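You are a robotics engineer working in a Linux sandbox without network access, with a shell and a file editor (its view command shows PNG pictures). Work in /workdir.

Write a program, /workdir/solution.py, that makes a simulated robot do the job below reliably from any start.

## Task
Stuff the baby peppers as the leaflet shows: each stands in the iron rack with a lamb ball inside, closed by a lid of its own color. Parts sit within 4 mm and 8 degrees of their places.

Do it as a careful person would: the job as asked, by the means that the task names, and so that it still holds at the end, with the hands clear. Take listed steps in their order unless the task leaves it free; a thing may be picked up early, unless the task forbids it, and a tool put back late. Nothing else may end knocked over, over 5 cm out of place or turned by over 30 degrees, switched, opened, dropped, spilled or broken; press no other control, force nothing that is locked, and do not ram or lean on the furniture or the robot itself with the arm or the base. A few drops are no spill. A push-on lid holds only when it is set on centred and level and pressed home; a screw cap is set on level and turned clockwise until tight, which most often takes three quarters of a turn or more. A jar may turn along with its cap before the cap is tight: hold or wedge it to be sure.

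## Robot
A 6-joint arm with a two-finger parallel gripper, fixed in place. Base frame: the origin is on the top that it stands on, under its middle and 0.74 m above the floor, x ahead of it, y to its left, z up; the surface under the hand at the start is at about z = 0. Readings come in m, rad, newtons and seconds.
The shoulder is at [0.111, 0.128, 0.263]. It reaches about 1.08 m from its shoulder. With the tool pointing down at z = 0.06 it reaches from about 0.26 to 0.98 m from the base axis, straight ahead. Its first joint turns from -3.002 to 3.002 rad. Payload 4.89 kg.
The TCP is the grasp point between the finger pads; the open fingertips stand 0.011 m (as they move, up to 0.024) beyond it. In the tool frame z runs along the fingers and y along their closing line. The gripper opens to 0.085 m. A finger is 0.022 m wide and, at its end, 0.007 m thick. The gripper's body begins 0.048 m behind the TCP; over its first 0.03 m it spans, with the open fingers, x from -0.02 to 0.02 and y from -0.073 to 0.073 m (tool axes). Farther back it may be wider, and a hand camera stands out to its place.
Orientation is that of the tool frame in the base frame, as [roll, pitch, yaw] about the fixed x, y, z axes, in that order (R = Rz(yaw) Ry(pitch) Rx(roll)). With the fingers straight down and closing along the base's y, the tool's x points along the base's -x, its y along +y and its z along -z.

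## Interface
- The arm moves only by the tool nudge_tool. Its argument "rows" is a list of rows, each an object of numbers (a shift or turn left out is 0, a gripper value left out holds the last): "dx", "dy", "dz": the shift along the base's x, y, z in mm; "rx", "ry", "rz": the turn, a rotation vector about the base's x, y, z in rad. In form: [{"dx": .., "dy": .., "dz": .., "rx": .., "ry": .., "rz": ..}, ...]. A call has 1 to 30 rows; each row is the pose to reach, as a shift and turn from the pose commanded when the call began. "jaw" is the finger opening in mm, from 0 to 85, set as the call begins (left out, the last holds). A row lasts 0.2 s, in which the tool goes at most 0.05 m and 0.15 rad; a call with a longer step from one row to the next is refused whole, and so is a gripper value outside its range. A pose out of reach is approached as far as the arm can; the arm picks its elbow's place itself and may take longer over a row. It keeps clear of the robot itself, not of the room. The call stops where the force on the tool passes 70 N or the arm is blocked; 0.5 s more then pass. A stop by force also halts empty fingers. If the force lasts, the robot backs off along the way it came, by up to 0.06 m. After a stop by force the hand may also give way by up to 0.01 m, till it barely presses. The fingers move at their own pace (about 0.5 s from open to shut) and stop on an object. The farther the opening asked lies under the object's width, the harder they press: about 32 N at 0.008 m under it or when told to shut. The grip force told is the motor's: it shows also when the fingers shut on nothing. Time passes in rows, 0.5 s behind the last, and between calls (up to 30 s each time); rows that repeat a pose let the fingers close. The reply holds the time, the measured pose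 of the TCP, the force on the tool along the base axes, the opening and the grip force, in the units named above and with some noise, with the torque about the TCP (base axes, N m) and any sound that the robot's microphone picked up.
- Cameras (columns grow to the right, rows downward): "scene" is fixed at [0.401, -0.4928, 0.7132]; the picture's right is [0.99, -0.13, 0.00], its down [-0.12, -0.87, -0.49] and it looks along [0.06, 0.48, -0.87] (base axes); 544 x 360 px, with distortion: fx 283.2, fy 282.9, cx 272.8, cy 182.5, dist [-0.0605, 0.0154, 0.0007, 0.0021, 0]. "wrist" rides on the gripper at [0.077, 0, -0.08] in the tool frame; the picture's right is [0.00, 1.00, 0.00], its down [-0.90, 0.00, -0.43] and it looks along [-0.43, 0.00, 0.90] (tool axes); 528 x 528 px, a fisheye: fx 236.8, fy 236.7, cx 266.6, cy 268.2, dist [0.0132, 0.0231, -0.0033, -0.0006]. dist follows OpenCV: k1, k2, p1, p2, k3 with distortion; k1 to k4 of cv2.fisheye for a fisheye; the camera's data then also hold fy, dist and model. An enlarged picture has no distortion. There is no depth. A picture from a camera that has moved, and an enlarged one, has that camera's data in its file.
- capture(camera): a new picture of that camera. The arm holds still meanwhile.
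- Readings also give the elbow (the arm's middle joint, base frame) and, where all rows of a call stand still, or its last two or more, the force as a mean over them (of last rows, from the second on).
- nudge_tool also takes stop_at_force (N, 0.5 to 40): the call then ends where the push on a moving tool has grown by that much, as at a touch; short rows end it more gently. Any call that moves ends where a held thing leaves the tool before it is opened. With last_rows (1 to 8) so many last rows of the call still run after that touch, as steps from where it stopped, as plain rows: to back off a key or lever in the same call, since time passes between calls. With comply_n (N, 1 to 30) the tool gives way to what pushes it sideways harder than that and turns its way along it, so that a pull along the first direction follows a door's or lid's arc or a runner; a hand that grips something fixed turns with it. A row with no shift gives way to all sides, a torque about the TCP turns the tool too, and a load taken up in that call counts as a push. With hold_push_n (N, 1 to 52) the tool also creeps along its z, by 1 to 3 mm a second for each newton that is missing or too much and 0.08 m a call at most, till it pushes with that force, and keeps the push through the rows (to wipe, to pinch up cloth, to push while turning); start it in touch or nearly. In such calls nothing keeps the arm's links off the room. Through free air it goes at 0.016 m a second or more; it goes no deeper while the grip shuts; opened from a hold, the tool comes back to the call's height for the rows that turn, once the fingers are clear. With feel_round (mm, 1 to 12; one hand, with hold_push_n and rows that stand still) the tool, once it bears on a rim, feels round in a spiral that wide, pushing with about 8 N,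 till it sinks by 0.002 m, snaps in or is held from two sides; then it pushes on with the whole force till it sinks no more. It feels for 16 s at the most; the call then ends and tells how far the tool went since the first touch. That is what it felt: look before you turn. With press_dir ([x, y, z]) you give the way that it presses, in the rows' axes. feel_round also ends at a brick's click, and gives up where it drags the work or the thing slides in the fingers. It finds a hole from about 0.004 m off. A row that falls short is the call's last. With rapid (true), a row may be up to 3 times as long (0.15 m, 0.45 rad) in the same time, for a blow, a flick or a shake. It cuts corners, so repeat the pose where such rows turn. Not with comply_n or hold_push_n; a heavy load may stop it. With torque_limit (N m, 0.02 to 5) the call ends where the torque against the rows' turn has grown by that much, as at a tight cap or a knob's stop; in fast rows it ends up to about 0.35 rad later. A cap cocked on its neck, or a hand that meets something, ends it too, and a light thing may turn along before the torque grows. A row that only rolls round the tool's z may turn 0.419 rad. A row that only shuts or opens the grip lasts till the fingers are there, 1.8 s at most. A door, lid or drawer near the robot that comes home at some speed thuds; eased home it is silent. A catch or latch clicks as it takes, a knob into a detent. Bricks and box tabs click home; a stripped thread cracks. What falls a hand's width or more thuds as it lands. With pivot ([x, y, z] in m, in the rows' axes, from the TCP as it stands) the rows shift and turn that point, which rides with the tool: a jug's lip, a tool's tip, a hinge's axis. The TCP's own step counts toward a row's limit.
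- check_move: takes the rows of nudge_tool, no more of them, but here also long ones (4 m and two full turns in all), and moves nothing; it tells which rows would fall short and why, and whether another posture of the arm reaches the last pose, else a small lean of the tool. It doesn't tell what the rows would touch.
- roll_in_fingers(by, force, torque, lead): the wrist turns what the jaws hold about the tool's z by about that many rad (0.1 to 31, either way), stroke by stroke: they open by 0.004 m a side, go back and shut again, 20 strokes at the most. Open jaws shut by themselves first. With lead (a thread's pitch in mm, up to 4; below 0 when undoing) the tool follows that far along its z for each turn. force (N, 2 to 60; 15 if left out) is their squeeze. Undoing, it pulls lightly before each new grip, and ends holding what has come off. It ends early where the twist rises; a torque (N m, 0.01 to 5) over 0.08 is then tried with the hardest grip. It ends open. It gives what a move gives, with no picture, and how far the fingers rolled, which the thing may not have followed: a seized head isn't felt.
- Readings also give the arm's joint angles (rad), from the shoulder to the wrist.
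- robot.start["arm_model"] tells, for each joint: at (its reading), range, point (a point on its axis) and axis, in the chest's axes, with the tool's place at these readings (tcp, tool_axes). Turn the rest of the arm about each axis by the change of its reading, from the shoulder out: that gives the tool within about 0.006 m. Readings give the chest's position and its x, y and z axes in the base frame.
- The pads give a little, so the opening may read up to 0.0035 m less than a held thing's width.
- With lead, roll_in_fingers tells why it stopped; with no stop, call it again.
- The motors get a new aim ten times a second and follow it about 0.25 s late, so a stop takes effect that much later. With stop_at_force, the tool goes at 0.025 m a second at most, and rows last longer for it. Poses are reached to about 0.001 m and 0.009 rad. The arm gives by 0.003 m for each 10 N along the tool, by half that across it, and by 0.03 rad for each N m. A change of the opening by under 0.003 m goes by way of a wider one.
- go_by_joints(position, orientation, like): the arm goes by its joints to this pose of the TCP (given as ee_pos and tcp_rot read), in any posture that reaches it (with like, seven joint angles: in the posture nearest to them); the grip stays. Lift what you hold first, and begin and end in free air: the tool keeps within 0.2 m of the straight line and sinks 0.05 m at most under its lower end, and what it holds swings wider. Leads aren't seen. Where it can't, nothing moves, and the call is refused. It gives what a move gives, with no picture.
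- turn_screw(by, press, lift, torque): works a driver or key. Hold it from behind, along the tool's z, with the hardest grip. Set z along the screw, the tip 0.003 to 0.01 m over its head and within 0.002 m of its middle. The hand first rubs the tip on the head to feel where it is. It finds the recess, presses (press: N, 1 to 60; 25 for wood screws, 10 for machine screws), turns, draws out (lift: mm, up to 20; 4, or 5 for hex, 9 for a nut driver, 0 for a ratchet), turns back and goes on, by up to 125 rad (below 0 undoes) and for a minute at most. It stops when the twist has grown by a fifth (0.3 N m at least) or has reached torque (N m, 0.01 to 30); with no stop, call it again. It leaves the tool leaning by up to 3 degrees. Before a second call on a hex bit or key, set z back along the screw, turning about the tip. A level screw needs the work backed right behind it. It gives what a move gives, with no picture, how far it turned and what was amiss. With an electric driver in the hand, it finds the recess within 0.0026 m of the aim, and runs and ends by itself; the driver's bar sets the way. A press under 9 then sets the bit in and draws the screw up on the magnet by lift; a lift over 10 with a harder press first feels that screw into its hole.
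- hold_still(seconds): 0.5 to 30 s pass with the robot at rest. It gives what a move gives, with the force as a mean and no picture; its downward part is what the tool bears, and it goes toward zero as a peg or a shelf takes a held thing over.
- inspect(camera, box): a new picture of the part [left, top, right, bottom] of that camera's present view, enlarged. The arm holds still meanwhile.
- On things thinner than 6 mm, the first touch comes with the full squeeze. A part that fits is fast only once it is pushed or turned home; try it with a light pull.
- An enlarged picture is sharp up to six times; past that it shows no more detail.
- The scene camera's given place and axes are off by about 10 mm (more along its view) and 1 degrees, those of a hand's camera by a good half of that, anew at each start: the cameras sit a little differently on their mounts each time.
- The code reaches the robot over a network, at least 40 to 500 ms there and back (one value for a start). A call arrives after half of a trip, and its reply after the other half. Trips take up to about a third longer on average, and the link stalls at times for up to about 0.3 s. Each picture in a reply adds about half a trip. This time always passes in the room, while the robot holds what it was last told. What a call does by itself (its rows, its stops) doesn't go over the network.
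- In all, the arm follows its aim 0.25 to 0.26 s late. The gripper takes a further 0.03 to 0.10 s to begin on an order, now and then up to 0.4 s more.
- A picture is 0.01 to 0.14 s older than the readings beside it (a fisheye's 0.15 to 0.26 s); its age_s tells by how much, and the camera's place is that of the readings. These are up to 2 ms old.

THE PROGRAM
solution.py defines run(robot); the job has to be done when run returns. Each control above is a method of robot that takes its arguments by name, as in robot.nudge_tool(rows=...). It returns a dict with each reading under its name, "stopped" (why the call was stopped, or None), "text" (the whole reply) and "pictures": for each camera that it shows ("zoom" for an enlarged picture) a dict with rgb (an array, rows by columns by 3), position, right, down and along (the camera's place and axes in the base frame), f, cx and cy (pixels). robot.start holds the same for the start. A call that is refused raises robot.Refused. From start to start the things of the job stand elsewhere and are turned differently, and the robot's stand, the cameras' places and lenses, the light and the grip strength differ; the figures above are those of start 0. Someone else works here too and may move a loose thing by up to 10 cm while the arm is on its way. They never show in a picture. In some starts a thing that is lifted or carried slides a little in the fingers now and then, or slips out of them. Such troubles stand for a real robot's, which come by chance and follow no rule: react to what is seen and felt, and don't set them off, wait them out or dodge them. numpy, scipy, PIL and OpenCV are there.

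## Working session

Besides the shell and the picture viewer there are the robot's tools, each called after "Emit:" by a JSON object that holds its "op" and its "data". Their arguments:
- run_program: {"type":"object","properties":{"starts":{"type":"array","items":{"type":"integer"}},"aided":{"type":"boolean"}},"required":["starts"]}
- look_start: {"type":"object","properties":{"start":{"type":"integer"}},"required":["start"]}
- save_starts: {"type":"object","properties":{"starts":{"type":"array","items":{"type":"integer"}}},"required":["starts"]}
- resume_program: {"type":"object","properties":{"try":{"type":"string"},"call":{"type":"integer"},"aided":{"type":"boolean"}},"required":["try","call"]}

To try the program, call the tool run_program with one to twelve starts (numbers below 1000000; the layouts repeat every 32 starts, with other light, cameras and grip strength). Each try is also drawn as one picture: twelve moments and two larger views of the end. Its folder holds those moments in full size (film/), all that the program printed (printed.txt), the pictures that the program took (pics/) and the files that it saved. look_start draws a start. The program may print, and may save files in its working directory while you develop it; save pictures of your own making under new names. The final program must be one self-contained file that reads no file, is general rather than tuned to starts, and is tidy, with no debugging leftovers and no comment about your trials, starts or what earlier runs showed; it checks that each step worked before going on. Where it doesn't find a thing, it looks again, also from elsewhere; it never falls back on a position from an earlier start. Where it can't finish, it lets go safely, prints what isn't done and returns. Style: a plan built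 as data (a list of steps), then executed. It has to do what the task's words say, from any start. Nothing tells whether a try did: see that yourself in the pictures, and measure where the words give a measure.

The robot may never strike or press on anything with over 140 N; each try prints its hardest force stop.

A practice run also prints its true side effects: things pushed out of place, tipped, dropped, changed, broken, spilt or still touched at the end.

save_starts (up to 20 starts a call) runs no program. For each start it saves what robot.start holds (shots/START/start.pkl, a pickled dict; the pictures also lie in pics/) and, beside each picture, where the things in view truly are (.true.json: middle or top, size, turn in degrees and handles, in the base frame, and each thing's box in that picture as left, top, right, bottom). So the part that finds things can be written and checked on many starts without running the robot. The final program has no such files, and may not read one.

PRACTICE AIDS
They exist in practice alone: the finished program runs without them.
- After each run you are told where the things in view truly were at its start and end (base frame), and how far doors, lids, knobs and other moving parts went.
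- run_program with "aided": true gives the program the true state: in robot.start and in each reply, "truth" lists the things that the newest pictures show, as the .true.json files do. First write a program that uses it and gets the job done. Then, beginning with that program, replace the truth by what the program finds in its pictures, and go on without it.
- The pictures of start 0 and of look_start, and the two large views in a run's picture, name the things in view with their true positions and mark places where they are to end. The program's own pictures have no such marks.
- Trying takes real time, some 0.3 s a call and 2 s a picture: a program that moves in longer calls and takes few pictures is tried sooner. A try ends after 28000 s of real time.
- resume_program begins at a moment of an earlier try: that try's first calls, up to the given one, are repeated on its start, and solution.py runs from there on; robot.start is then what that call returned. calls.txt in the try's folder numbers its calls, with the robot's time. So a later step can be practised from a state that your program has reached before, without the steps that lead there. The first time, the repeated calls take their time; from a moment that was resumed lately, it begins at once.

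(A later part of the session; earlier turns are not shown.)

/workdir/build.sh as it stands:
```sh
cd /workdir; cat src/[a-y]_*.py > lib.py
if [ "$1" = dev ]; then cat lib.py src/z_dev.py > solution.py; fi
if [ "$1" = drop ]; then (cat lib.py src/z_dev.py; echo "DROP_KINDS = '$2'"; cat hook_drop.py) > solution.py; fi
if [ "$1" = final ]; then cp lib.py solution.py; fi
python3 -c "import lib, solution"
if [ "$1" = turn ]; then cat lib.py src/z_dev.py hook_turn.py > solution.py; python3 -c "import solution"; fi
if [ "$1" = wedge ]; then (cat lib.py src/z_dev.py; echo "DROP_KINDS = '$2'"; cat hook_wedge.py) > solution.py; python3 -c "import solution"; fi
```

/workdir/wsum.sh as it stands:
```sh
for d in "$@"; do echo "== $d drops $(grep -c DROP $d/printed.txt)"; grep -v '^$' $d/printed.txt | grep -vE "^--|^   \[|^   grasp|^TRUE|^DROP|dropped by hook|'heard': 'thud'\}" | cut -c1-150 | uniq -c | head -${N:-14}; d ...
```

Emit:
{"op": "run_program", "data": {"starts": [3,29,10,19,26], "aided": true}}

```text
start 3: the program ran to its end; ended at 2183 s after 872 calls; force stops 0; side effects: none; picture: runs/024_start3/film.png
truly, at the start (base frame, m): iron pepper rack middle [0.562, -0.223, 0.016], turned -45.0 degrees; red baby pepper middle [0.412, -0.097, 0.026], turned 145.0 degrees; lamb ball middle [0.576, -0.029, 0.016], turned 68.0 degrees; red pepper lid middle [0.843, -0.335, 0.02], turned 123.0 degrees; yellow baby pepper middle [0.585, 0.111, 0.026], turned -151.0 degrees; lamb ball middle [0.669, -0.138, 0.02], turned -178.0 degrees; yellow pepper lid middle [0.392, -0.425, 0.02], turned 79.0 degrees; green baby pepper middle [0.249, -0.091, 0.026], turned -73.0 degrees; lamb ball middle [0.712, -0.185, 0.02], turned -128.0 degrees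; green pepper lid middle [0.778, -0.393, 0.02], turned -119.0 degrees; green baby pepper middle [0.478, -0.029, 0.026], turned -153.0 degrees; lamb ball middle [0.528, 0.042, 0.016], turned -156.0 degrees; green pepper lid middle [0.709, -0.354, 0.02], turned -64.0 degrees; yellow baby pepper middle [0.354, -0.221, 0.026], turned 24.0 degrees; lamb ball middle [0.686, -0.067, 0.02], turned 29.0 degrees; yellow pepper lid middle [0.825, -0.234, 0.02], turned -38.0 degrees
truly, at the end (base frame, m): iron pepper rack middle [0.562, -0.223, 0.016], turned -45.0 degrees; red baby pepper middle [0.645, -0.251, 0.032], turned 45.0 degrees; red pepper lid middle [0.645, -0.25, 0.072], turned -136.0 degrees; yellow baby pepper middle [0.533, -0.251, 0.032], turned 135.0 degrees; yellow pepper lid middle [0.533, -0.251, 0.072], turned 134.0 degrees; green baby pepper middle [0.59, -0.306, 0.032], turned -45.0 degrees; green pepper lid middle [0.59, -0.306, 0.072], turned 134.0 degrees; green baby pepper middle [0.534, -0.14, 0.032], turned -136.0 degrees; green pepper lid middle [0.534, -0.14, 0.072], turned 140.0 degrees; yellow baby pepper middle [0.59, -0.195, 0.032], turned -135.0 degrees; yellow pepper lid middle [0.589, -0.194, 0.072], turned 134.0 degrees; red baby pepper middle [0.479, -0.195, 0.032], turned 44.0 degrees; red pepper lid middle [0.478, -0.195, 0.072], turned -136.0 degrees; meatball dish middle [0.688, -0.123, 0.005], turned -48.0 degrees; leaflet middle [0.873, -0.035, 0.133], turned -48.0 degrees

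start 29: the program ran to its end; ended at 1569 s after 724 calls; force stops 0; side effects: none; picture: runs/024_start29/film.png
truly, at the start (base frame, m): iron pepper rack middle [0.605, 0.24, 0.016], turned 0.0 degrees; red baby pepper middle [0.426, 0.332, 0.026], turned -175.0 degrees; lamb ball middle [0.529, 0.381, 0.02], turned 178.0 degrees; red pepper lid middle [0.872, 0.435, 0.02], turned -22.0 degrees; yellow baby pepper middle [0.331, 0.307, 0.026], turned -147.0 degrees; lamb ball middle [0.593, 0.378, 0.02], turned -132.0 degrees; yellow pepper lid middle [0.698, 0.069, 0.02], turned 141.0 degrees; green baby pepper middle [0.38, 0.222, 0.026], turned 59.0 degrees; lamb ball middle [0.657, 0.376, 0.02], turned -82.0 degrees; green pepper lid middle [0.903, 0.21, 0.02], turned 11.0 degrees; green baby pepper middle [0.431, 0.438, 0.026], turned 93.0 degrees; lamb ball middle [0.531, 0.433, 0.02], turned -32.0 degrees; green pepper lid middle [0.823, 0.297, 0.02], turned -32.0 degrees; yellow baby pepper middle [0.462, 0.082, 0.026], turned -29.0 degrees; lamb ball middle [0.595, 0.43, 0.02], turned 18.0 degrees; yellow pepper lid middle [0.763, 0.399, 0.02], turned -39.0 degrees
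truly, at the end (base frame, m): iron pepper rack middle [0.605, 0.24, 0.016], turned 0.0 degrees; red baby pepper middle [0.683, 0.278, 0.032], turned 179.0 degrees; red pepper lid middle [0.684, 0.277, 0.072], turned -2.0 degrees; yellow baby pepper middle [0.605, 0.278, 0.032], turned 179.0 degrees; yellow pepper lid middle [0.606, 0.278, 0.072], turned 0.0 degrees; green baby pepper middle [0.525, 0.279, 0.032], turned 90.0 degrees; green pepper lid middle [0.683, 0.201, 0.072], turned -1.0 degrees; green baby pepper middle [0.683, 0.201, 0.032], turned 0.0 degrees; green pepper lid middle [0.525, 0.279, 0.072], turned 2.0 degrees; yellow baby pepper middle [0.606, 0.201, 0.032], turned 93.0 degrees; yellow pepper lid middle [0.606, 0.2, 0.072], turned -91.0 degrees; red baby pepper middle [0.527, 0.202, 0.032], turned -90.0 degrees; red pepper lid middle [0.526, 0.202, 0.072], turned -179.0 degrees; meatball dish middle [0.594, 0.404, 0.005], turned -2.0 degrees; leaflet middle [0.677, 0.609, 0.133], turned 3.0 degrees

start 10: the program ran to its end; ended at 1715 s after 811 calls; force stops 0; side effects: none; picture: runs/024_start10/film.png
truly, at the start (base frame, m): iron pepper rack middle [0.548, -0.239, 0.016], turned -41.0 degrees; red baby pepper middle [0.447, -0.078, 0.026], turned 139.0 degrees; lamb ball middle [0.638, -0.046, 0.02], turned -156.0 degrees; red pepper lid middle [0.908, -0.283, 0.02], turned 46.0 degrees; yellow baby pepper middle [0.54, 0.092, 0.026], turned 178.0 degrees; lamb ball middle [0.667, -0.127, 0.02], turned -177.0 degrees; yellow pepper lid middle [0.642, -0.413, 0.02], turned -162.0 degrees; green baby pepper middle [0.197, -0.093, 0.026], turned -161.0 degrees; lamb ball middle [0.711, -0.174, 0.02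], turned -127.0 degrees; green pepper lid middle [0.796, -0.414, 0.02], turned -135.0 degrees; green baby pepper middle [0.524, -0.014, 0.026], turned -111.0 degrees; lamb ball middle [0.603, 0.048, 0.016], turned 63.0 degrees; green pepper lid middle [0.729, -0.357, 0.02], turned -78.0 degrees; yellow baby pepper middle [0.364, -0.152, 0.026], turned -66.0 degrees; lamb ball middle [0.705, -0.092, 0.02], turned -27.0 degrees; yellow pepper lid middle [0.822, -0.206, 0.02], turned -20.0 degrees
truly, at the end (base frame, m): iron pepper rack middle [0.548, -0.239, 0.016], turned -41.0 degrees; red baby pepper middle [0.631, -0.261, 0.032], turned 48.0 degrees; red pepper lid middle [0.632, -0.261, 0.072], turned 52.0 degrees; yellow baby pepper middle [0.521, -0.269, 0.032], turned 138.0 degrees; yellow pepper lid middle [0.572, -0.21, 0.072], turned 139.0 degrees; green baby pepper middle [0.515, -0.159, 0.032], turned -41.0 degrees; green pepper lid middle [0.581, -0.32, 0.072], turned -40.0 degrees; green baby pepper middle [0.581, -0.32, 0.032], turned -41.0 degrees; green pepper lid middle [0.515, -0.159, 0.072], turned 49.0 degrees; yellow baby pepper middle [0.573, -0.21, 0.032], turned -41.0 degrees; yellow pepper lid middle [0.521, -0.269, 0.072], turned -41.0 degrees; red baby pepper middle [0.463, -0.218, 0.032], turned -131.0 degrees; red pepper lid middle [0.462, -0.217, 0.072], turned 139.0 degrees; meatball dish middle [0.687, -0.11, 0.005], turned -47.0 degrees; leaflet middle [0.82, 0.03, 0.133], turned -47.0 degrees

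start 19: the program ran to its end; ended at 1478 s after 734 calls; force stops 0; side effects: none; picture: runs/024_start19/film.png
truly, at the start (base frame, m): iron pepper rack middle [0.552, -0.234, 0.016], turned -52.0 degrees; red baby pepper middle [0.372, -0.093, 0.026], turned 128.0 degrees; lamb ball middle [0.619, -0.076, 0.02], turned 135.0 degrees; red pepper lid middle [0.857, -0.326, 0.02], turned 5.0 degrees; yellow baby pepper middle [0.579, 0.074, 0.026], turned 138.0 degrees; lamb ball middle [0.664, -0.121, 0.02], turned -175.0 degrees; yellow pepper lid middle [0.656, -0.414, 0.02], turned -83.0 degrees; green baby pepper middle [0.268, -0.09, 0.026], turned 134.0 degrees; lamb ball middle [0.79, -0.175, 0.016], turned -112.0 degrees; green pepper lid middle [0.799, -0.402, 0.02], turned -173.0 degrees; green baby pepper middle [0.471, 0.034, 0.026], turned -130.0 degrees; lamb ball middle [0.655, -0.039, 0.02], turned -75.0 degrees; green pepper lid middle [0.723, -0.348, 0.02], turned -87.0 degrees; yellow baby pepper middle [0.322, -0.231, 0.026], turned -20.0 degrees; lamb ball middle [0.701, -0.084, 0.02], turned -25.0 degrees; yellow pepper lid middle [0.834, -0.229, 0.02], turned 52.0 degrees
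truly, at the end (base frame, m): iron pepper rack middle [0.552, -0.234, 0.016], turned -52.0 degrees; red baby pepper middle [0.474, -0.196, 0.032], turned 123.0 degrees; red pepper lid middle [0.63, -0.27, 0.072], turned 130.0 degrees; yellow baby pepper middle [0.523, -0.257, 0.032], turned -52.0 degrees; yellow pepper lid middle [0.523, -0.259, 0.072], turned -51.0 degrees; green baby pepper middle [0.535, -0.15, 0.032], turned 38.0 degrees; green pepper lid middle [0.571, -0.317, 0.072], turned 130.0 degrees; green baby pepper middle [0.57, -0.318, 0.032], turned -141.0 degrees; green pepper lid middle [0.534, -0.15, 0.072], turned -142.0 degrees; yellow baby pepper middle [0.582, -0.21, 0.032], turned 37.0 degrees; yellow pepper lid middle [0.583, -0.21, 0.072], turned -52.0 degrees; red baby pepper middle [0.631, -0.272, 0.032], turned -52.0 degrees; red pepper lid middle [0.474, -0.195, 0.072], turned -53.0 degrees; meatball dish middle [0.682, -0.102, 0.005], turned -45.0 degrees; leaflet middle [0.861, 0.018, 0.133], turned -45.0 degrees

start 26: the program ran to its end; ended at 1816 s after 774 calls; force stops 0; side effects: none; picture: runs/024_start26/film.png
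truly, at the start (base frame, m): iron pepper rack middle [0.295, 0.626, 0.016], turned 41.0 degrees; red baby pepper middle [0.103, 0.54, 0.026], turned -136.0 degrees; lamb ball middle [0.146, 0.689, 0.02], turned -135.0 degrees; red pepper lid middle [0.397, 0.916, 0.02], turned 151.0 degrees; yellow baby pepper middle [0.013, 0.516, 0.026], turned -106.0 degrees; lamb ball middle [0.192, 0.735, 0.02], turned -85.0 degrees; yellow pepper lid middle [0.466, 0.737, 0.02], turned 146.0 degrees; green baby pepper middle [0.346, 0.382, 0.026], turned -22.0 degrees; lamb ball middle [0.255, 0.779, 0.02], turned 20.0 degrees; green pepper lid middle [0.462, 0.84, 0.02], turned -36.0 degrees; green baby pepper middle [0.035, 0.654, 0.026], turned -142.0 degrees; lamb ball middle [0.11, 0.726, 0.02], turned 15.0 degrees; green pepper lid middle [0.363, 0.829, 0.02], turned 51.0 degrees; yellow baby pepper middle [0.145, 0.468, 0.026], turned 4.0 degrees; lamb ball middle [0.155, 0.771, 0.02], turned 65.0 degrees; yellow pepper lid middle [0.285, 0.876, 0.02], turned 88.0 degrees
truly, at the end (base frame, m): iron pepper rack middle [0.295, 0.626, 0.016], turned 41.0 degrees; red baby pepper middle [0.262, 0.545, 0.032], turned -138.0 degrees; red pepper lid middle [0.327, 0.706, 0.072], turned 41.0 degrees; yellow baby pepper middle [0.269, 0.656, 0.032], turned -49.0 degrees; yellow pepper lid middle [0.269, 0.657, 0.072], turned -48.0 degrees; green baby pepper middle [0.38, 0.649, 0.032], turned 131.0 degrees; green pepper lid middle [0.379, 0.65, 0.072], turned 131.0 degrees; green baby pepper middle [0.209, 0.605, 0.032], turned 131.0 degrees; green pepper lid middle [0.209, 0.606, 0.072], turned 132.0 degrees; yellow baby pepper middle [0.318, 0.595, 0.032], turned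 -48.0 degrees; yellow pepper lid middle [0.319, 0.595, 0.072], turned 40.0 degrees; red baby pepper middle [0.327, 0.707, 0.032], turned -139.0 degrees; red pepper lid middle [0.263, 0.546, 0.072], turned -139.0 degrees; meatball dish middle [0.173, 0.753, 0.005], turned 45.0 degrees; leaflet middle [0.049, 0.909, 0.133], turned 48.0 degrees
```

```bash
cd /workdir; N=7 sh wsum.sh runs/024*; grep -c leant runs/024*/printed.txt; sh build.sh final; cmp lib.py solution.py && wc -l solution.py; grep -nE "truth|open\(|pickle|DROP|hook" solution.py; python3 -m pyflakes solution.py 2>&1 | head
```

```text
== runs/024_start10 drops 18
      1 All six peppers are stuffed and closed.
      1 calls 811 t 1714.6 real 1190 cpu 83 fmax 5.2
== runs/024_start19 drops 18
      1 All six peppers are stuffed and closed.
      1 calls 734 t 1478.0 real 1030 cpu 80 fmax 2.7
== runs/024_start26 drops 18
      1 All six peppers are stuffed and closed.
      1 calls 774 t 1815.5 real 1231 cpu 84 fmax 3.0
== runs/024_start29 drops 18
      1 All six peppers are stuffed and closed.
      1 calls 724 t 1568.5 real 1089 cpu 78 fmax 3.7
== runs/024_start3 drops 18
      1 yellow pepper at hole 2: it is not where it was
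      1 yellow pepper at hole 5: it does not sit right
      1 All six peppers are stuffed and closed.
      1 calls 872 t 2182.3 real 1468 cpu 90 fmax 3.2
runs/024_start10/printed.txt:0
runs/024_start19/printed.txt:0
runs/024_start26/printed.txt:0
runs/024_start29/printed.txt:0
runs/024_start3/printed.txt:0
1434 solution.py
python3.13: No module named pyflakes
```

Emit:
{"op": "run_program", "data": {"starts": [65,66,67,68,69,70,71,72,73,74,75,76]}}

```text
start 65: the program ran to its end; ended at 625 s after 349 calls; force stops 0; side effects: none; picture: runs/025_start65/film.png
truly, at the start (base frame, m): iron pepper rack middle [0.292, 0.617, 0.016], turned 46.0 degrees; red baby pepper middle [0.124, 0.527, 0.026], turned 148.0 degrees; lamb ball middle [0.146, 0.689, 0.02], turned -135.0 degrees; red pepper lid middle [0.415, 0.919, 0.02], turned -136.0 degrees; yellow baby pepper middle [0.001, 0.572, 0.026], turned 164.0 degrees; lamb ball middle [0.191, 0.735, 0.02], turned -85.0 degrees; yellow pepper lid middle [0.558, 0.548, 0.02], turned 28.0 degrees; green baby pepper middle [0.151, 0.314, 0.026], turned 158.0 degrees; lamb ball middle [0.303, 0.8, 0.016], turned -43.0 degrees; green pepper lid middle [0.464, 0.866, 0.02], turned 153.0 degrees; green baby pepper middle [0.042, 0.655, 0.026], turned 68.0 degrees; lamb ball middle [0.109, 0.726, 0.02], turned 15.0 degrees; green pepper lid middle [0.412, 0.76, 0.02], turned 39.0 degrees; yellow baby pepper middle [0.337, 0.401, 0.026], turned 172.0 degrees; lamb ball middle [0.189, 0.818, 0.02], turned 91.0 degrees; yellow pepper lid middle [0.352, 0.854, 0.02], turned 89.0 degrees
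truly, at the end (base frame, m): iron pepper rack middle [0.292, 0.617, 0.016], turned 46.0 degrees; red baby pepper middle [0.318, 0.7, 0.032], turned 133.0 degrees; red pepper lid middle [0.317, 0.699, 0.072], turned -133.0 degrees; yellow baby pepper middle [0.263, 0.643, 0.032], turned 135.0 degrees; yellow pepper lid middle [0.32, 0.591, 0.072], turned -45.0 degrees; green baby pepper middle [0.21, 0.587, 0.032], turned 136.0 degrees; green pepper lid middle [0.373, 0.646, 0.072], turned 136.0 degrees; green baby pepper middle [0.373, 0.647, 0.032], turned -43.0 degrees; green pepper lid middle [0.211, 0.587, 0.072], turned 47.0 degrees; yellow baby pepper middle [0.32, 0.59, 0.032], turned 136.0 degrees; yellow pepper lid middle [0.263, 0.644, 0.072], turned 44.0 degrees; red baby pepper middle [0.266, 0.534, 0.032], turned 46.0 degrees; red pepper lid middle [0.266, 0.533, 0.072], turned 47.0 degrees; meatball dish middle [0.173, 0.753, 0.005], turned 45.0 degrees; leaflet middle [-0.008, 0.825, 0.133], turned 44.0 degrees
red pepper at hole 3: it is not where it was
All six peppers are stuffed and closed.

start 66: the program ran to its end; ended at 635 s after 328 calls; force stops 0; side effects: none; picture: runs/025_start66/film.png
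truly, at the start (base frame, m): iron pepper rack middle [0.555, 0.24, 0.016], turned 0.0 degrees; red baby pepper middle [0.368, 0.198, 0.026], turned 173.0 degrees; lamb ball middle [0.406, 0.366, 0.016], turned 114.0 degrees; red pepper lid middle [0.836, 0.381, 0.02], turned -161.0 degrees; yellow baby pepper middle [0.266, 0.383, 0.026], turned -156.0 degrees; lamb ball middle [0.555, 0.384, 0.02], turned -130.0 degrees; yellow pepper lid middle [0.689, 0.077, 0.02], turned -145.0 degrees; green baby pepper middle [0.253, 0.144, 0.026], turned -135.0 degrees; lamb ball middle [0.63, 0.405, 0.02], turned 126.0 degrees; green pepper lid middle [0.823, 0.245, 0.02], turned -63.0 degrees; green baby pepper middle [0.364, 0.32, 0.026], turned -64.0 degrees; lamb ball middle [0.491, 0.436, 0.02], turned -30.0 degrees; green pepper lid middle [0.743, 0.196, 0.02], turned -167.0 degrees; yellow baby pepper middle [0.46, 0.093, 0.026], turned 62.0 degrees; lamb ball middle [0.555, 0.436, 0.02], turned 20.0 degrees; yellow pepper lid middle [0.737, 0.309, 0.02], turned 24.0 degrees
truly, at the end (base frame, m): iron pepper rack middle [0.555, 0.24, 0.016], turned 0.0 degrees; red baby pepper middle [0.633, 0.279, 0.032], turned -179.0 degrees; red pepper lid middle [0.477, 0.202, 0.072], turned -180.0 degrees; yellow baby pepper middle [0.555, 0.2, 0.032], turned -180.0 degrees; yellow pepper lid middle [0.556, 0.201, 0.072], turned -180.0 degrees; green baby pepper middle [0.476, 0.279, 0.032], turned -89.0 degrees; green pepper lid middle [0.634, 0.2, 0.072], turned -89.0 degrees; green baby pepper middle [0.635, 0.2, 0.032], turned -90.0 degrees; green pepper lid middle [0.476, 0.279, 0.072], turned -180.0 degrees; yellow baby pepper middle [0.555, 0.28, 0.032], turned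 90.0 degrees; yellow pepper lid middle [0.555, 0.28, 0.072], turned 1.0 degrees; red baby pepper middle [0.478, 0.203, 0.032], turned 1.0 degrees; red pepper lid middle [0.632, 0.279, 0.072], turned 90.0 degrees; meatball dish middle [0.555, 0.41, 0.005], turned 0.0 degrees; leaflet middle [0.481, 0.59, 0.133], turned 1.0 degrees
All six peppers are stuffed and closed.

start 67: the program ran to its end; ended at 633 s after 343 calls; force stops 0; side effects: none; picture: runs/025_start67/film.png
truly, at the start (base frame, m): iron pepper rack middle [0.562, -0.223, 0.016], turned -45.0 degrees; red baby pepper middle [0.412, -0.097, 0.026], turned 145.0 degrees; lamb ball middle [0.576, -0.029, 0.016], turned 68.0 degrees; red pepper lid middle [0.843, -0.335, 0.02], turned 123.0 degrees; yellow baby pepper middle [0.585, 0.111, 0.026], turned -151.0 degrees; lamb ball middle [0.669, -0.138, 0.02], turned -178.0 degrees; yellow pepper lid middle [0.392, -0.425, 0.02], turned 79.0 degrees; green baby pepper middle [0.249, -0.091, 0.026], turned -73.0 degrees; lamb ball middle [0.712, -0.185, 0.02], turned -128.0 degrees; green pepper lid middle [0.778, -0.393, 0.02], turned -119.0 degrees; green baby pepper middle [0.478, -0.029, 0.026], turned -153.0 degrees; lamb ball middle [0.528, 0.042, 0.016], turned -156.0 degrees; green pepper lid middle [0.709, -0.354, 0.02], turned -64.0 degrees; yellow baby pepper middle [0.354, -0.221, 0.026], turned 24.0 degrees; lamb ball middle [0.686, -0.067, 0.02], turned 29.0 degrees; yellow pepper lid middle [0.825, -0.234, 0.02], turned -38.0 degrees
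truly, at the end (base frame, m): iron pepper rack middle [0.562, -0.223, 0.016], turned -45.0 degrees; red baby pepper middle [0.645, -0.253, 0.032], turned 134.0 degrees; red pepper lid middle [0.644, -0.251, 0.072], turned 136.0 degrees; yellow baby pepper middle [0.59, -0.195, 0.032], turned 135.0 degrees; yellow pepper lid middle [0.535, -0.253, 0.072], turned 135.0 degrees; green baby pepper middle [0.534, -0.141, 0.032], turned -43.0 degrees; green pepper lid middle [0.588, -0.306, 0.072], turned -135.0 degrees; green baby pepper middle [0.588, -0.306, 0.032], turned -136.0 degrees; green pepper lid middle [0.534, -0.141, 0.072], turned -45.0 degrees; yellow baby pepper middle [0.535, -0.252, 0.032], turned 46.0 degrees; yellow pepper lid middle [0.589, -0.196, 0.072], turned -47.0 degrees; red baby pepper middle [0.481, -0.195, 0.032], turned 44.0 degrees; red pepper lid middle [0.48, -0.194, 0.072], turned 45.0 degrees; meatball dish middle [0.688, -0.12, 0.005], turned -48.0 degrees; leaflet middle [0.873, -0.035, 0.133], turned -48.0 degrees
red pepper at hole 3: it is not where it was
All six peppers are stuffed and closed.

start 68: the program ran to its end; ended at 569 s after 317 calls; force stops 0; side effects: none; picture: runs/025_start68/film.png
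truly, at the start (base frame, m): iron pepper rack middle [0.315, 0.598, 0.016], turned 45.0 degrees; red baby pepper middle [0.117, 0.538, 0.026], turned 134.0 degrees; lamb ball middle [0.138, 0.677, 0.02], turned -141.0 degrees; red pepper lid middle [0.402, 0.918, 0.02], turned 139.0 degrees; yellow baby pepper middle [0.021, 0.52, 0.026], turned -100.0 degrees; lamb ball middle [0.188, 0.717, 0.02], turned -91.0 degrees; yellow pepper lid middle [0.565, 0.539, 0.02], turned -7.0 degrees; green baby pepper middle [0.383, 0.36, 0.026], turned -129.0 degrees; lamb ball middle [0.237, 0.758, 0.02], turned -41.0 degrees; green pepper lid middle [0.486, 0.7, 0.02], turned 5.0 degrees; green baby pepper middle [0.034, 0.648, 0.026], turned 88.0 degrees; lamb ball middle [0.105, 0.717, 0.02], turned 9.0 degrees; green pepper lid middle [0.428, 0.811, 0.02], turned 34.0 degrees; yellow baby pepper middle [0.149, 0.429, 0.026], turned 155.0 degrees; lamb ball middle [0.155, 0.758, 0.02], turned 59.0 degrees; yellow pepper lid middle [0.352, 0.836, 0.02], turned -37.0 degrees
truly, at the end (base frame, m): iron pepper rack middle [0.315, 0.598, 0.016], turned 45.0 degrees; red baby pepper middle [0.343, 0.681, 0.032], turned 134.0 degrees; red pepper lid middle [0.342, 0.681, 0.072], turned 134.0 degrees; yellow baby pepper middle [0.287, 0.626, 0.032], turned -135.0 degrees; yellow pepper lid middle [0.288, 0.627, 0.072], turned -46.0 degrees; green baby pepper middle [0.398, 0.626, 0.032], turned 133.0 degrees; green pepper lid middle [0.232, 0.57, 0.072], turned 45.0 degrees; green baby pepper middle [0.232, 0.57, 0.032], turned 49.0 degrees; green pepper lid middle [0.398, 0.625, 0.072], turned 45.0 degrees; yellow baby pepper middle [0.343, 0.57, 0.032], turned 135.0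 degrees; yellow pepper lid middle [0.343, 0.57, 0.072], turned -46.0 degrees; red baby pepper middle [0.287, 0.516, 0.032], turned 45.0 degrees; red pepper lid middle [0.286, 0.516, 0.072], turned 133.0 degrees; meatball dish middle [0.171, 0.737, 0.005], turned 39.0 degrees; leaflet middle [0.068, 0.906, 0.133], turned 48.0 degrees
All six peppers are stuffed and closed.

start 69: the program ran to its end; ended at 548 s after 324 calls; force stops 0; side effects: none; picture: runs/025_start69/film.png
truly, at the start (base frame, m): iron pepper rack middle [0.633, -0.293, 0.016], turned -45.0 degrees; red baby pepper middle [0.486, -0.176, 0.026], turned -79.0 degrees; lamb ball middle [0.682, -0.156, 0.02], turned 61.0 degrees; red pepper lid middle [0.933, -0.32, 0.02], turned -138.0 degrees; yellow baby pepper middle [0.635, 0.042, 0.026], turned -151.0 degrees; lamb ball middle [0.735, -0.192, 0.02], turned -175.0 degrees; yellow pepper lid middle [0.653, -0.54, 0.02], turned -177.0 degrees; green baby pepper middle [0.371, -0.25, 0.026], turned 56.0 degrees; lamb ball middle [0.78, -0.237, 0.02], turned -125.0 degrees; green pepper lid middle [0.783, -0.45, 0.02], turned -1.0 degrees; green baby pepper middle [0.534, -0.076, 0.026], turned -1.0 degrees; lamb ball middle [0.726, -0.11, 0.02], turned -75.0 degrees; green pepper lid middle [0.879, -0.399, 0.02], turned 149.0 degrees; yellow baby pepper middle [0.491, -0.399, 0.026], turned 158.0 degrees; lamb ball middle [0.771, -0.155, 0.02], turned -25.0 degrees; yellow pepper lid middle [0.862, -0.279, 0.02], turned -97.0 degrees
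truly, at the end (base frame, m): iron pepper rack middle [0.633, -0.293, 0.016], turned -45.0 degrees; red baby pepper middle [0.715, -0.321, 0.032], turned -44.0 degrees; red pepper lid middle [0.715, -0.32, 0.072], turned 135.0 degrees; yellow baby pepper middle [0.604, -0.321, 0.032], turned 135.0 degrees; yellow pepper lid middle [0.605, -0.32, 0.072], turned -135.0 degrees; green baby pepper middle [0.661, -0.377, 0.032], turned 45.0 degrees; green pepper lid middle [0.605, -0.21, 0.072], turned 44.0 degrees; green baby pepper middle [0.605, -0.211, 0.032], turned -45.0 degrees; green pepper lid middle [0.66, -0.377, 0.072], turned 135.0 degrees; yellow baby pepper middle [0.66, -0.266, 0.032], turned -136.0 degrees; yellow pepper lid middle [0.66, -0.265, 0.072], turned -137.0 degrees; red baby pepper middle [0.549, -0.265, 0.032], turned -45.0 degrees; red pepper lid middle [0.548, -0.264, 0.072], turned -46.0 degrees; meatball dish middle [0.753, -0.173, 0.005], turned -45.0 degrees; leaflet middle [0.929, -0.091, 0.133], turned -45.0 degrees
All six peppers are stuffed and closed.

start 70: the program ran to its end; ended at 601 s after 353 calls; force stops 0; side effects: none; picture: runs/025_start70/film.png
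truly, at the start (base frame, m): iron pepper rack middle [0.552, 0.206, 0.016], turned 4.0 degrees; red baby pepper middle [0.352, 0.28, 0.026], turned 70.0 degrees; lamb ball middle [0.506, 0.375, 0.02], turned 174.0 degrees; red pepper lid middle [0.839, 0.421, 0.02], turned 148.0 degrees; yellow baby pepper middle [0.312, 0.497, 0.026], turned -160.0 degrees; lamb ball middle [0.57, 0.369, 0.02], turned -136.0 degrees; yellow pepper lid middle [0.765, 0.177, 0.02], turned 166.0 degrees; green baby pepper middle [0.219, 0.176, 0.026], turned 106.0 degrees; lamb ball middle [0.634, 0.362, 0.02], turned -86.0 degrees; green pepper lid middle [0.846, 0.202, 0.02], turned 161.0 degrees; green baby pepper middle [0.344, 0.377, 0.026], turned -81.0 degrees; lamb ball middle [0.429, 0.456, 0.016], turned 14.0 degrees; green pepper lid middle [0.772, 0.289, 0.02], turned -22.0 degrees; yellow baby pepper middle [0.354, 0.112, 0.026], turned 173.0 degrees; lamb ball middle [0.575, 0.42, 0.02], turned 14.0 degrees; yellow pepper lid middle [0.746, 0.376, 0.02], turned -40.0 degrees
truly, at the end (base frame, m): iron pepper rack middle [0.552, 0.206, 0.016], turned 4.0 degrees; red baby pepper middle [0.626, 0.249, 0.032], turned 95.0 degrees; red pepper lid middle [0.626, 0.25, 0.072], turned 93.0 degrees; yellow baby pepper middle [0.549, 0.246, 0.032], turned -175.0 degrees; yellow pepper lid middle [0.554, 0.169, 0.072], turned -175.0 degrees; green baby pepper middle [0.471, 0.24, 0.032], turned 94.0 degrees; green pepper lid middle [0.631, 0.174, 0.072], turned -175.0 degrees; green baby pepper middle [0.632, 0.173, 0.032], turned -85.0 degrees; green pepper lid middle [0.471, 0.239, 0.072], turned 5.0 degrees; yellow baby pepper middle [0.554, 0.168, 0.032], turned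 -176.0 degrees; yellow pepper lid middle [0.55, 0.246, 0.072], turned -86.0 degrees; red baby pepper middle [0.478, 0.162, 0.032], turned 5.0 degrees; red pepper lid middle [0.477, 0.161, 0.072], turned -176.0 degrees; meatball dish middle [0.573, 0.395, 0.005], turned -6.0 degrees; leaflet middle [0.614, 0.592, 0.133], turned 0.0 degrees
green pepper at hole 6: it is not where it was
All six peppers are stuffed and closed.

start 71: the program ran to its end; ended at 645 s after 365 calls; force stops 0; side effects: none; picture: runs/025_start71/film.png
truly, at the start (base frame, m): iron pepper rack middle [0.609, 0.241, 0.016], turned -1.0 degrees; red baby pepper middle [0.396, 0.193, 0.026], turned 173.0 degrees; lamb ball middle [0.529, 0.383, 0.02], turned 177.0 degrees; red pepper lid middle [0.882, 0.375, 0.02], turned -25.0 degrees; yellow baby pepper middle [0.313, 0.361, 0.026], turned -145.0 degrees; lamb ball middle [0.599, 0.366, 0.02], turned 177.0 degrees; yellow pepper lid middle [0.8, 0.137, 0.02], turned -116.0 degrees; green baby pepper middle [0.526, -0.017, 0.026], turned 82.0 degrees; lamb ball middle [0.656, 0.376, 0.02], turned -83.0 degrees; green pepper lid middle [0.878, 0.278, 0.02], turned -87.0 degrees; green baby pepper middle [0.422, 0.422, 0.026], turned -73.0 degrees; lamb ball middle [0.531, 0.435, 0.02], turned -33.0 degrees; green pepper lid middle [0.796, 0.257, 0.02], turned -18.0 degrees; yellow baby pepper middle [0.593, 0.099, 0.026], turned -174.0 degrees; lamb ball middle [0.595, 0.431, 0.02], turned 17.0 degrees; yellow pepper lid middle [0.757, 0.384, 0.02], turned -142.0 degrees
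truly, at the end (base frame, m): iron pepper rack middle [0.609, 0.241, 0.016], turned -1.0 degrees; red baby pepper middle [0.688, 0.277, 0.032], turned 179.0 degrees; red pepper lid middle [0.689, 0.277, 0.072], turned 0.0 degrees; yellow baby pepper middle [0.609, 0.202, 0.032], turned 180.0 degrees; yellow pepper lid middle [0.608, 0.202, 0.072], turned -91.0 degrees; green baby pepper middle [0.685, 0.2, 0.032], turned 179.0 degrees; green pepper lid middle [0.685, 0.199, 0.072], turned -92.0 degrees; green baby pepper middle [0.531, 0.281, 0.032], turned -91.0 degrees; green pepper lid middle [0.53, 0.28, 0.072], turned -3.0 degrees; yellow baby pepper middle [0.609, 0.28, 0.032], turned 178.0 degrees; yellow pepper lid middle [0.609, 0.281, 0.072], turned 179.0 degrees; red baby pepper middle [0.53, 0.203, 0.032], turned -2.0 degrees; red pepper lid middle [0.529, 0.203, 0.072], turned 89.0 degrees; meatball dish middle [0.595, 0.407, 0.005], turned -3.0 degrees; leaflet middle [0.563, 0.6, 0.133], turned -3.0 degrees
yellow pepper at hole 5: it has turned in the fingers
All six peppers are stuffed and closed.

start 72: the program ran to its end; ended at 579 s after 346 calls; force stops 0; side effects: none; picture: runs/025_start72/film.png
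truly, at the start (base frame, m): iron pepper rack middle [0.633, -0.293, 0.016], turned -45.0 degrees; red baby pepper middle [0.529, -0.134, 0.026], turned 27.0 degrees; lamb ball middle [0.689, -0.146, 0.02], turned 135.0 degrees; red pepper lid middle [0.963, -0.358, 0.02], turned -6.0 degrees; yellow baby pepper middle [0.677, 0.087, 0.026], turned -47.0 degrees; lamb ball middle [0.735, -0.192, 0.02], turned -175.0 degrees; yellow pepper lid middle [0.733, -0.487, 0.02], turned -169.0 degrees; green baby pepper middle [0.344, -0.184, 0.026], turned -74.0 degrees; lamb ball middle [0.78, -0.237, 0.02], turned -125.0 degrees; green pepper lid middle [0.857, -0.452, 0.02], turned -98.0 degrees; green baby pepper middle [0.644, -0.066, 0.026], turned 98.0 degrees; lamb ball middle [0.725, -0.088, 0.021], turned 18.0 degrees; green pepper lid middle [0.794, -0.398, 0.02], turned 64.0 degrees; yellow baby pepper middle [0.466, -0.181, 0.026], turned -53.0 degrees; lamb ball middle [0.771, -0.155, 0.02], turned -25.0 degrees; yellow pepper lid middle [0.902, -0.278, 0.02], turned 61.0 degrees
truly, at the end (base frame, m): iron pepper rack middle [0.633, -0.293, 0.016], turned -45.0 degrees; red baby pepper middle [0.715, -0.32, 0.032], turned 44.0 degrees; red pepper lid middle [0.548, -0.267, 0.072], turned -45.0 degrees; yellow baby pepper middle [0.66, -0.267, 0.032], turned -136.0 degrees; yellow pepper lid middle [0.607, -0.319, 0.072], turned -134.0 degrees; green baby pepper middle [0.606, -0.211, 0.032], turned -45.0 degrees; green pepper lid middle [0.662, -0.378, 0.072], turned -134.0 degrees; green baby pepper middle [0.662, -0.377, 0.032], turned 45.0 degrees; green pepper lid middle [0.606, -0.211, 0.072], turned 45.0 degrees; yellow baby pepper middle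 [0.606, -0.321, 0.032], turned -45.0 degrees; yellow pepper lid middle [0.661, -0.266, 0.072], turned 45.0 degrees; red baby pepper middle [0.549, -0.268, 0.032], turned -45.0 degrees; red pepper lid middle [0.715, -0.321, 0.072], turned 44.0 degrees; meatball dish middle [0.754, -0.178, 0.005], turned -44.0 degrees; leaflet middle [0.918, -0.044, 0.133], turned -44.0 degrees
All six peppers are stuffed and closed.

start 73: the program ran to its end; ended at 587 s after 322 calls; force stops 0; side effects: none; picture: runs/025_start73/film.png
truly, at the start (base frame, m): iron pepper rack middle [0.555, 0.24, 0.016], turned 0.0 degrees; red baby pepper middle [0.363, 0.224, 0.026], turned -33.0 degrees; lamb ball middle [0.466, 0.372, 0.02], turned -175.0 degrees; red pepper lid middle [0.732, 0.489, 0.02], turned -148.0 degrees; yellow baby pepper middle [0.264, 0.412, 0.026], turned -53.0 degrees; lamb ball middle [0.529, 0.378, 0.02], turned -125.0 degrees; yellow pepper lid middle [0.673, 0.065, 0.02], turned 11.0 degrees; green baby pepper middle [0.296, -0.015, 0.026], turned 61.0 degrees; lamb ball middle [0.593, 0.383, 0.02], turned -75.0 degrees; green pepper lid middle [0.741, 0.172, 0.02], turned 132.0 degrees; green baby pepper middle [0.362, 0.341, 0.026], turned -62.0 degrees; lamb ball middle [0.375, 0.43, 0.016], turned -29.0 degrees; green pepper lid middle [0.744, 0.287, 0.02], turned -125.0 degrees; yellow baby pepper middle [0.348, 0.125, 0.026], turned -50.0 degrees; lamb ball middle [0.494, 0.44, 0.02], turned 151.0 degrees; yellow pepper lid middle [0.708, 0.374, 0.02], turned -125.0 degrees
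truly, at the end (base frame, m): iron pepper rack middle [0.555, 0.24, 0.016], turned 0.0 degrees; red baby pepper middle [0.634, 0.278, 0.032], turned 0.0 degrees; red pepper lid middle [0.633, 0.279, 0.072], turned 180.0 degrees; yellow baby pepper middle [0.556, 0.201, 0.032], turned -90.0 degrees; yellow pepper lid middle [0.556, 0.201, 0.072], turned 89.0 degrees; green baby pepper middle [0.478, 0.279, 0.032], turned 1.0 degrees; green pepper lid middle [0.633, 0.201, 0.072], turned -179.0 degrees; green baby pepper middle [0.633, 0.201, 0.032], turned -87.0 degrees; green pepper lid middle [0.478, 0.278, 0.072], turned -90.0 degrees; yellow baby pepper middle [0.554, 0.278, 0.032], turned 0.0 degrees; yellow pepper lid middle [0.554, 0.278, 0.072], turned -90.0 degrees; red baby pepper middle [0.477, 0.201, 0.032], turned -91.0 degrees; red pepper lid middle [0.477, 0.2, 0.072], turned 90.0 degrees; meatball dish middle [0.527, 0.403, 0.005], turned 5.0 degrees; leaflet middle [0.445, 0.599, 0.133], turned 1.0 degrees
All six peppers are stuffed and closed.

start 74: the program ran to its end; ended at 588 s after 314 calls; force stops 0; side effects: none; picture: runs/025_start74/film.png
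truly, at the start (base frame, m): iron pepper rack middle [0.548, -0.239, 0.016], turned -41.0 degrees; red baby pepper middle [0.447, -0.078, 0.026], turned 139.0 degrees; lamb ball middle [0.638, -0.046, 0.02], turned -156.0 degrees; red pepper lid middle [0.908, -0.283, 0.02], turned 46.0 degrees; yellow baby pepper middle [0.54, 0.092, 0.026], turned 178.0 degrees; lamb ball middle [0.667, -0.127, 0.02], turned -177.0 degrees; yellow pepper lid middle [0.642, -0.413, 0.02], turned -162.0 degrees; green baby pepper middle [0.197, -0.093, 0.026], turned -161.0 degrees; lamb ball middle [0.711, -0.174, 0.02], turned -127.0 degrees; green pepper lid middle [0.796, -0.414, 0.02], turned -135.0 degrees; green baby pepper middle [0.524, -0.014, 0.026], turned -111.0 degrees; lamb ball middle [0.603, 0.048, 0.016], turned 63.0 degrees; green pepper lid middle [0.729, -0.357, 0.02], turned -78.0 degrees; yellow baby pepper middle [0.364, -0.152, 0.026], turned -66.0 degrees; lamb ball middle [0.705, -0.092, 0.02], turned -27.0 degrees; yellow pepper lid middle [0.822, -0.206, 0.02], turned -20.0 degrees
truly, at the end (base frame, m): iron pepper rack middle [0.548, -0.239, 0.016], turned -41.0 degrees; red baby pepper middle [0.632, -0.26, 0.032], turned 139.0 degrees; red pepper lid middle [0.632, -0.261, 0.072], turned 47.0 degrees; yellow baby pepper middle [0.573, -0.21, 0.032], turned 138.0 degrees; yellow pepper lid middle [0.523, -0.268, 0.072], turned -131.0 degrees; green baby pepper middle [0.513, -0.16, 0.032], turned 139.0 degrees; green pepper lid middle [0.579, -0.319, 0.072], turned -131.0 degrees; green baby pepper middle [0.58, -0.32, 0.032], turned -131.0 degrees; green pepper lid middle [0.512, -0.16, 0.072], turned -39.0 degrees; yellow baby pepper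 middle [0.522, -0.268, 0.032], turned -39.0 degrees; yellow pepper lid middle [0.574, -0.21, 0.072], turned -41.0 degrees; red baby pepper middle [0.464, -0.218, 0.032], turned -41.0 degrees; red pepper lid middle [0.462, -0.218, 0.072], turned 139.0 degrees; meatball dish middle [0.686, -0.109, 0.005], turned -47.0 degrees; leaflet middle [0.82, 0.03, 0.133], turned -47.0 degrees
All six peppers are stuffed and closed.

start 75: the program ran to its end; ended at 587 s after 317 calls; force stops 0; side effects: none; picture: runs/025_start75/film.png
truly, at the start (base frame, m): iron pepper rack middle [0.293, 0.633, 0.016], turned 45.0 degrees; red baby pepper middle [0.172, 0.459, 0.026], turned -146.0 degrees; lamb ball middle [0.146, 0.689, 0.02], turned -135.0 degrees; red pepper lid middle [0.448, 0.871, 0.02], turned 86.0 degrees; yellow baby pepper middle [-0.005, 0.531, 0.026], turned 179.0 degrees; lamb ball middle [0.192, 0.716, 0.02], turned 51.0 degrees; yellow pepper lid middle [0.568, 0.623, 0.02], turned -162.0 degrees; green baby pepper middle [0.317, 0.359, 0.026], turned 162.0 degrees; lamb ball middle [0.254, 0.789, 0.02], turned -7.0 degrees; green pepper lid middle [0.497, 0.793, 0.02], turned -143.0 degrees; green baby pepper middle [0.076, 0.612, 0.026], turned 180.0 degrees; lamb ball middle [0.088, 0.724, 0.02], turned -19.0 degrees; green pepper lid middle [0.449, 0.739, 0.02], turned -42.0 degrees; yellow baby pepper middle [0.205, 0.382, 0.026], turned 155.0 degrees; lamb ball middle [0.155, 0.771, 0.02], turned 65.0 degrees; yellow pepper lid middle [0.385, 0.813, 0.02], turned 55.0 degrees
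truly, at the end (base frame, m): iron pepper rack middle [0.293, 0.633, 0.016], turned 45.0 degrees; red baby pepper middle [0.321, 0.714, 0.032], turned -135.0 degrees; red pepper lid middle [0.266, 0.548, 0.072], turned 44.0 degrees; yellow baby pepper middle [0.32, 0.606, 0.032], turned 135.0 degrees; yellow pepper lid middle [0.321, 0.606, 0.072], turned -136.0 degrees; green baby pepper middle [0.211, 0.605, 0.032], turned 134.0 degrees; green pepper lid middle [0.376, 0.66, 0.072], turned -134.0 degrees; green baby pepper middle [0.376, 0.661, 0.032], turned 135.0 degrees; green pepper lid middle [0.211, 0.604, 0.072], turned -45.0 degrees; yellow baby pepper middle [0.265, 0.661, 0.032], turned 135.0 degrees; yellow pepper lid middle [0.265, 0.662, 0.072], turned 44.0 degrees; red baby pepper middle [0.266, 0.548, 0.032], turned -45.0 degrees; red pepper lid middle [0.321, 0.714, 0.072], turned -46.0 degrees; meatball dish middle [0.173, 0.753, 0.005], turned 45.0 degrees; leaflet middle [0.016, 0.864, 0.133], turned 43.0 degrees
All six peppers are stuffed and closed.

start 76: the program ran to its end; ended at 680 s after 333 calls; force stops 0; side effects: none; picture: runs/025_start76/film.png
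truly, at the start (base frame, m): iron pepper rack middle [0.258, 0.598, 0.016], turned 45.0 degrees; red baby pepper middle [0.144, 0.43, 0.026], turned -151.0 degrees; lamb ball middle [0.119, 0.662, 0.02], turned -134.0 degrees; red pepper lid middle [0.292, 0.916, 0.02], turned -132.0 degrees; yellow baby pepper middle [-0.001, 0.49, 0.026], turned -101.0 degrees; lamb ball middle [0.164, 0.708, 0.02], turned -84.0 degrees; yellow pepper lid middle [0.413, 0.485, 0.02], turned 51.0 degrees; green baby pepper middle [0.234, 0.34, 0.026], turned 24.0 degrees; lamb ball middle [0.208, 0.754, 0.02], turned -34.0 degrees; green pepper lid middle [0.447, 0.798, 0.02], turned -36.0 degrees; green baby pepper middle [0.033, 0.59, 0.026], turned 23.0 degrees; lamb ball middle [0.077, 0.714, 0.02], turned 108.0 degrees; green pepper lid middle [0.459, 0.659, 0.02], turned -4.0 degrees; yellow baby pepper middle [0.373, 0.406, 0.026], turned -52.0 degrees; lamb ball middle [0.126, 0.745, 0.02], turned 66.0 degrees; yellow pepper lid middle [0.337, 0.804, 0.02], turned 58.0 degrees
truly, at the end (base frame, m): iron pepper rack middle [0.258, 0.598, 0.016], turned 45.0 degrees; red baby pepper middle [0.286, 0.68, 0.032], turned -135.0 degrees; red pepper lid middle [0.286, 0.68, 0.072], turned -137.0 degrees; yellow baby pepper middle [0.231, 0.624, 0.032], turned -136.0 degrees; yellow pepper lid middle [0.287, 0.57, 0.072], turned 46.0 degrees; green baby pepper middle [0.176, 0.57, 0.032], turned -45.0 degrees; green pepper lid middle [0.342, 0.625, 0.072], turned -45.0 degrees; green baby pepper middle [0.341, 0.625, 0.032], turned -46.0 degrees; green pepper lid middle [0.176, 0.57, 0.072], turned 47.0 degrees; yellow baby pepper middle [0.287, 0.57, 0.032], turned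 -136.0 degrees; yellow pepper lid middle [0.232, 0.623, 0.072], turned 45.0 degrees; red baby pepper middle [0.23, 0.514, 0.032], turned 135.0 degrees; red pepper lid middle [0.229, 0.514, 0.072], turned 135.0 degrees; meatball dish middle [0.144, 0.728, 0.005], turned 46.0 degrees; leaflet middle [-0.012, 0.851, 0.133], turned 48.0 degrees
All six peppers are stuffed and closed.
```

View /workdir/runs/025_start71/film.png

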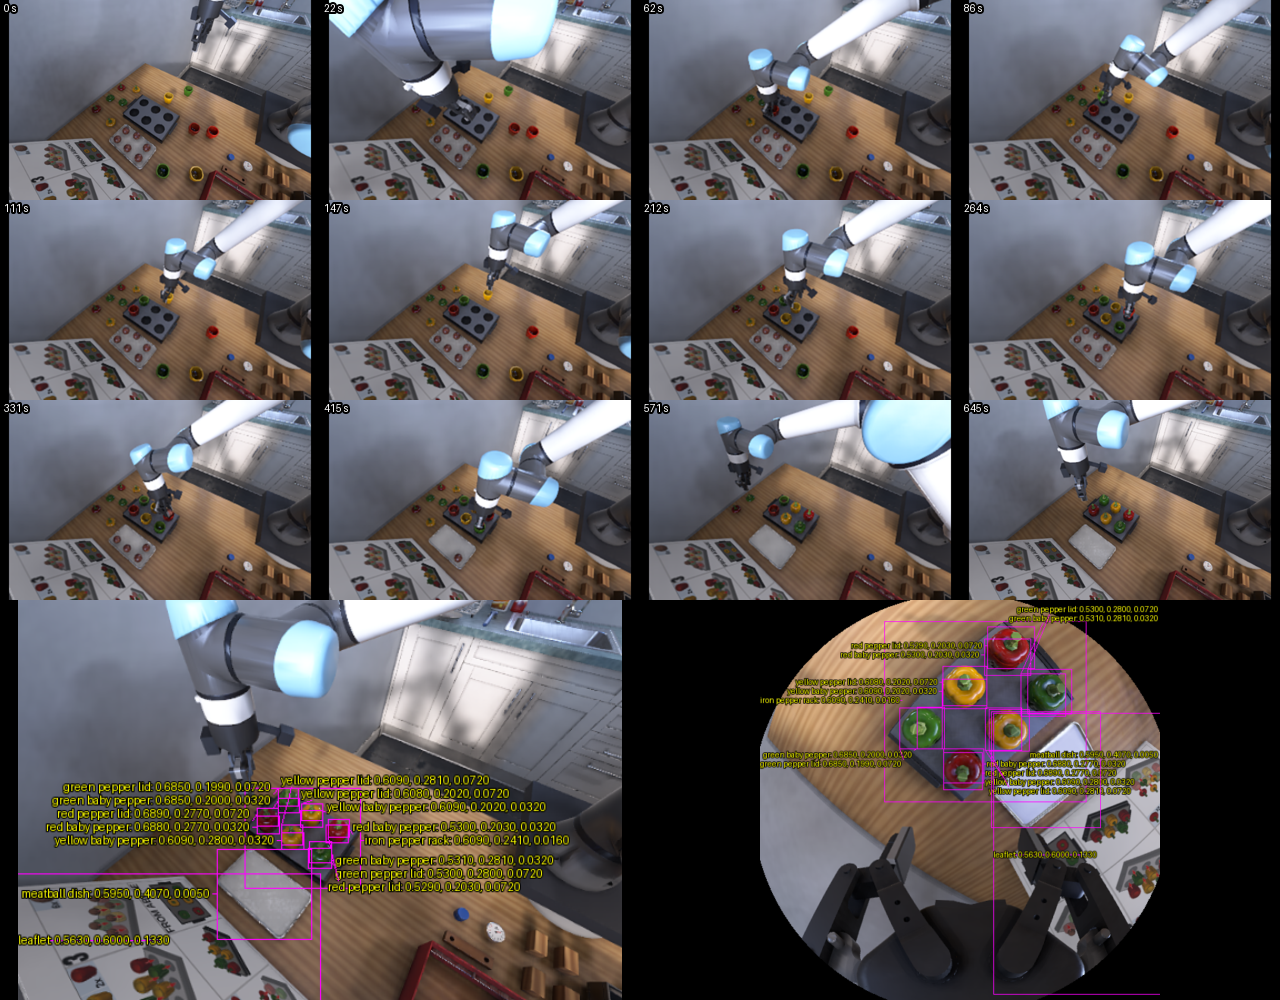

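```bash
cd /workdir; ls runs/025_start71 runs/025_start71/pics | head -20; ls runs/025_start71/pics | wc -l; python3 - <<'E'
import cv2,glob,numpy as np
ims=[]
for d in sorted(glob.glob('runs/025_start*')):
    im=cv2.imread(d+'/film.png')[600:1000,760:1160].copy(); cv2.putText(im,d[-2:],(5,390),0,0.8,(255,255,255),2); ims.append(im)
cv2.imwrite('v/b.png',np.vstack([np.hstack(ims[i:i+4]) for i in (0,4,8)]))
E
```

```text
runs/025_start71:
calls.txt
film
film.png
pics
printed.txt
solution.py

runs/025_start71/pics:
000_scene.json
000_scene.png
000_wrist.json
000_wrist.png
001_scene.json
001_scene.png
005_wrist.json
005_wrist.png
007_wrist.json
007_wrist.png
010_wrist.json
160
```

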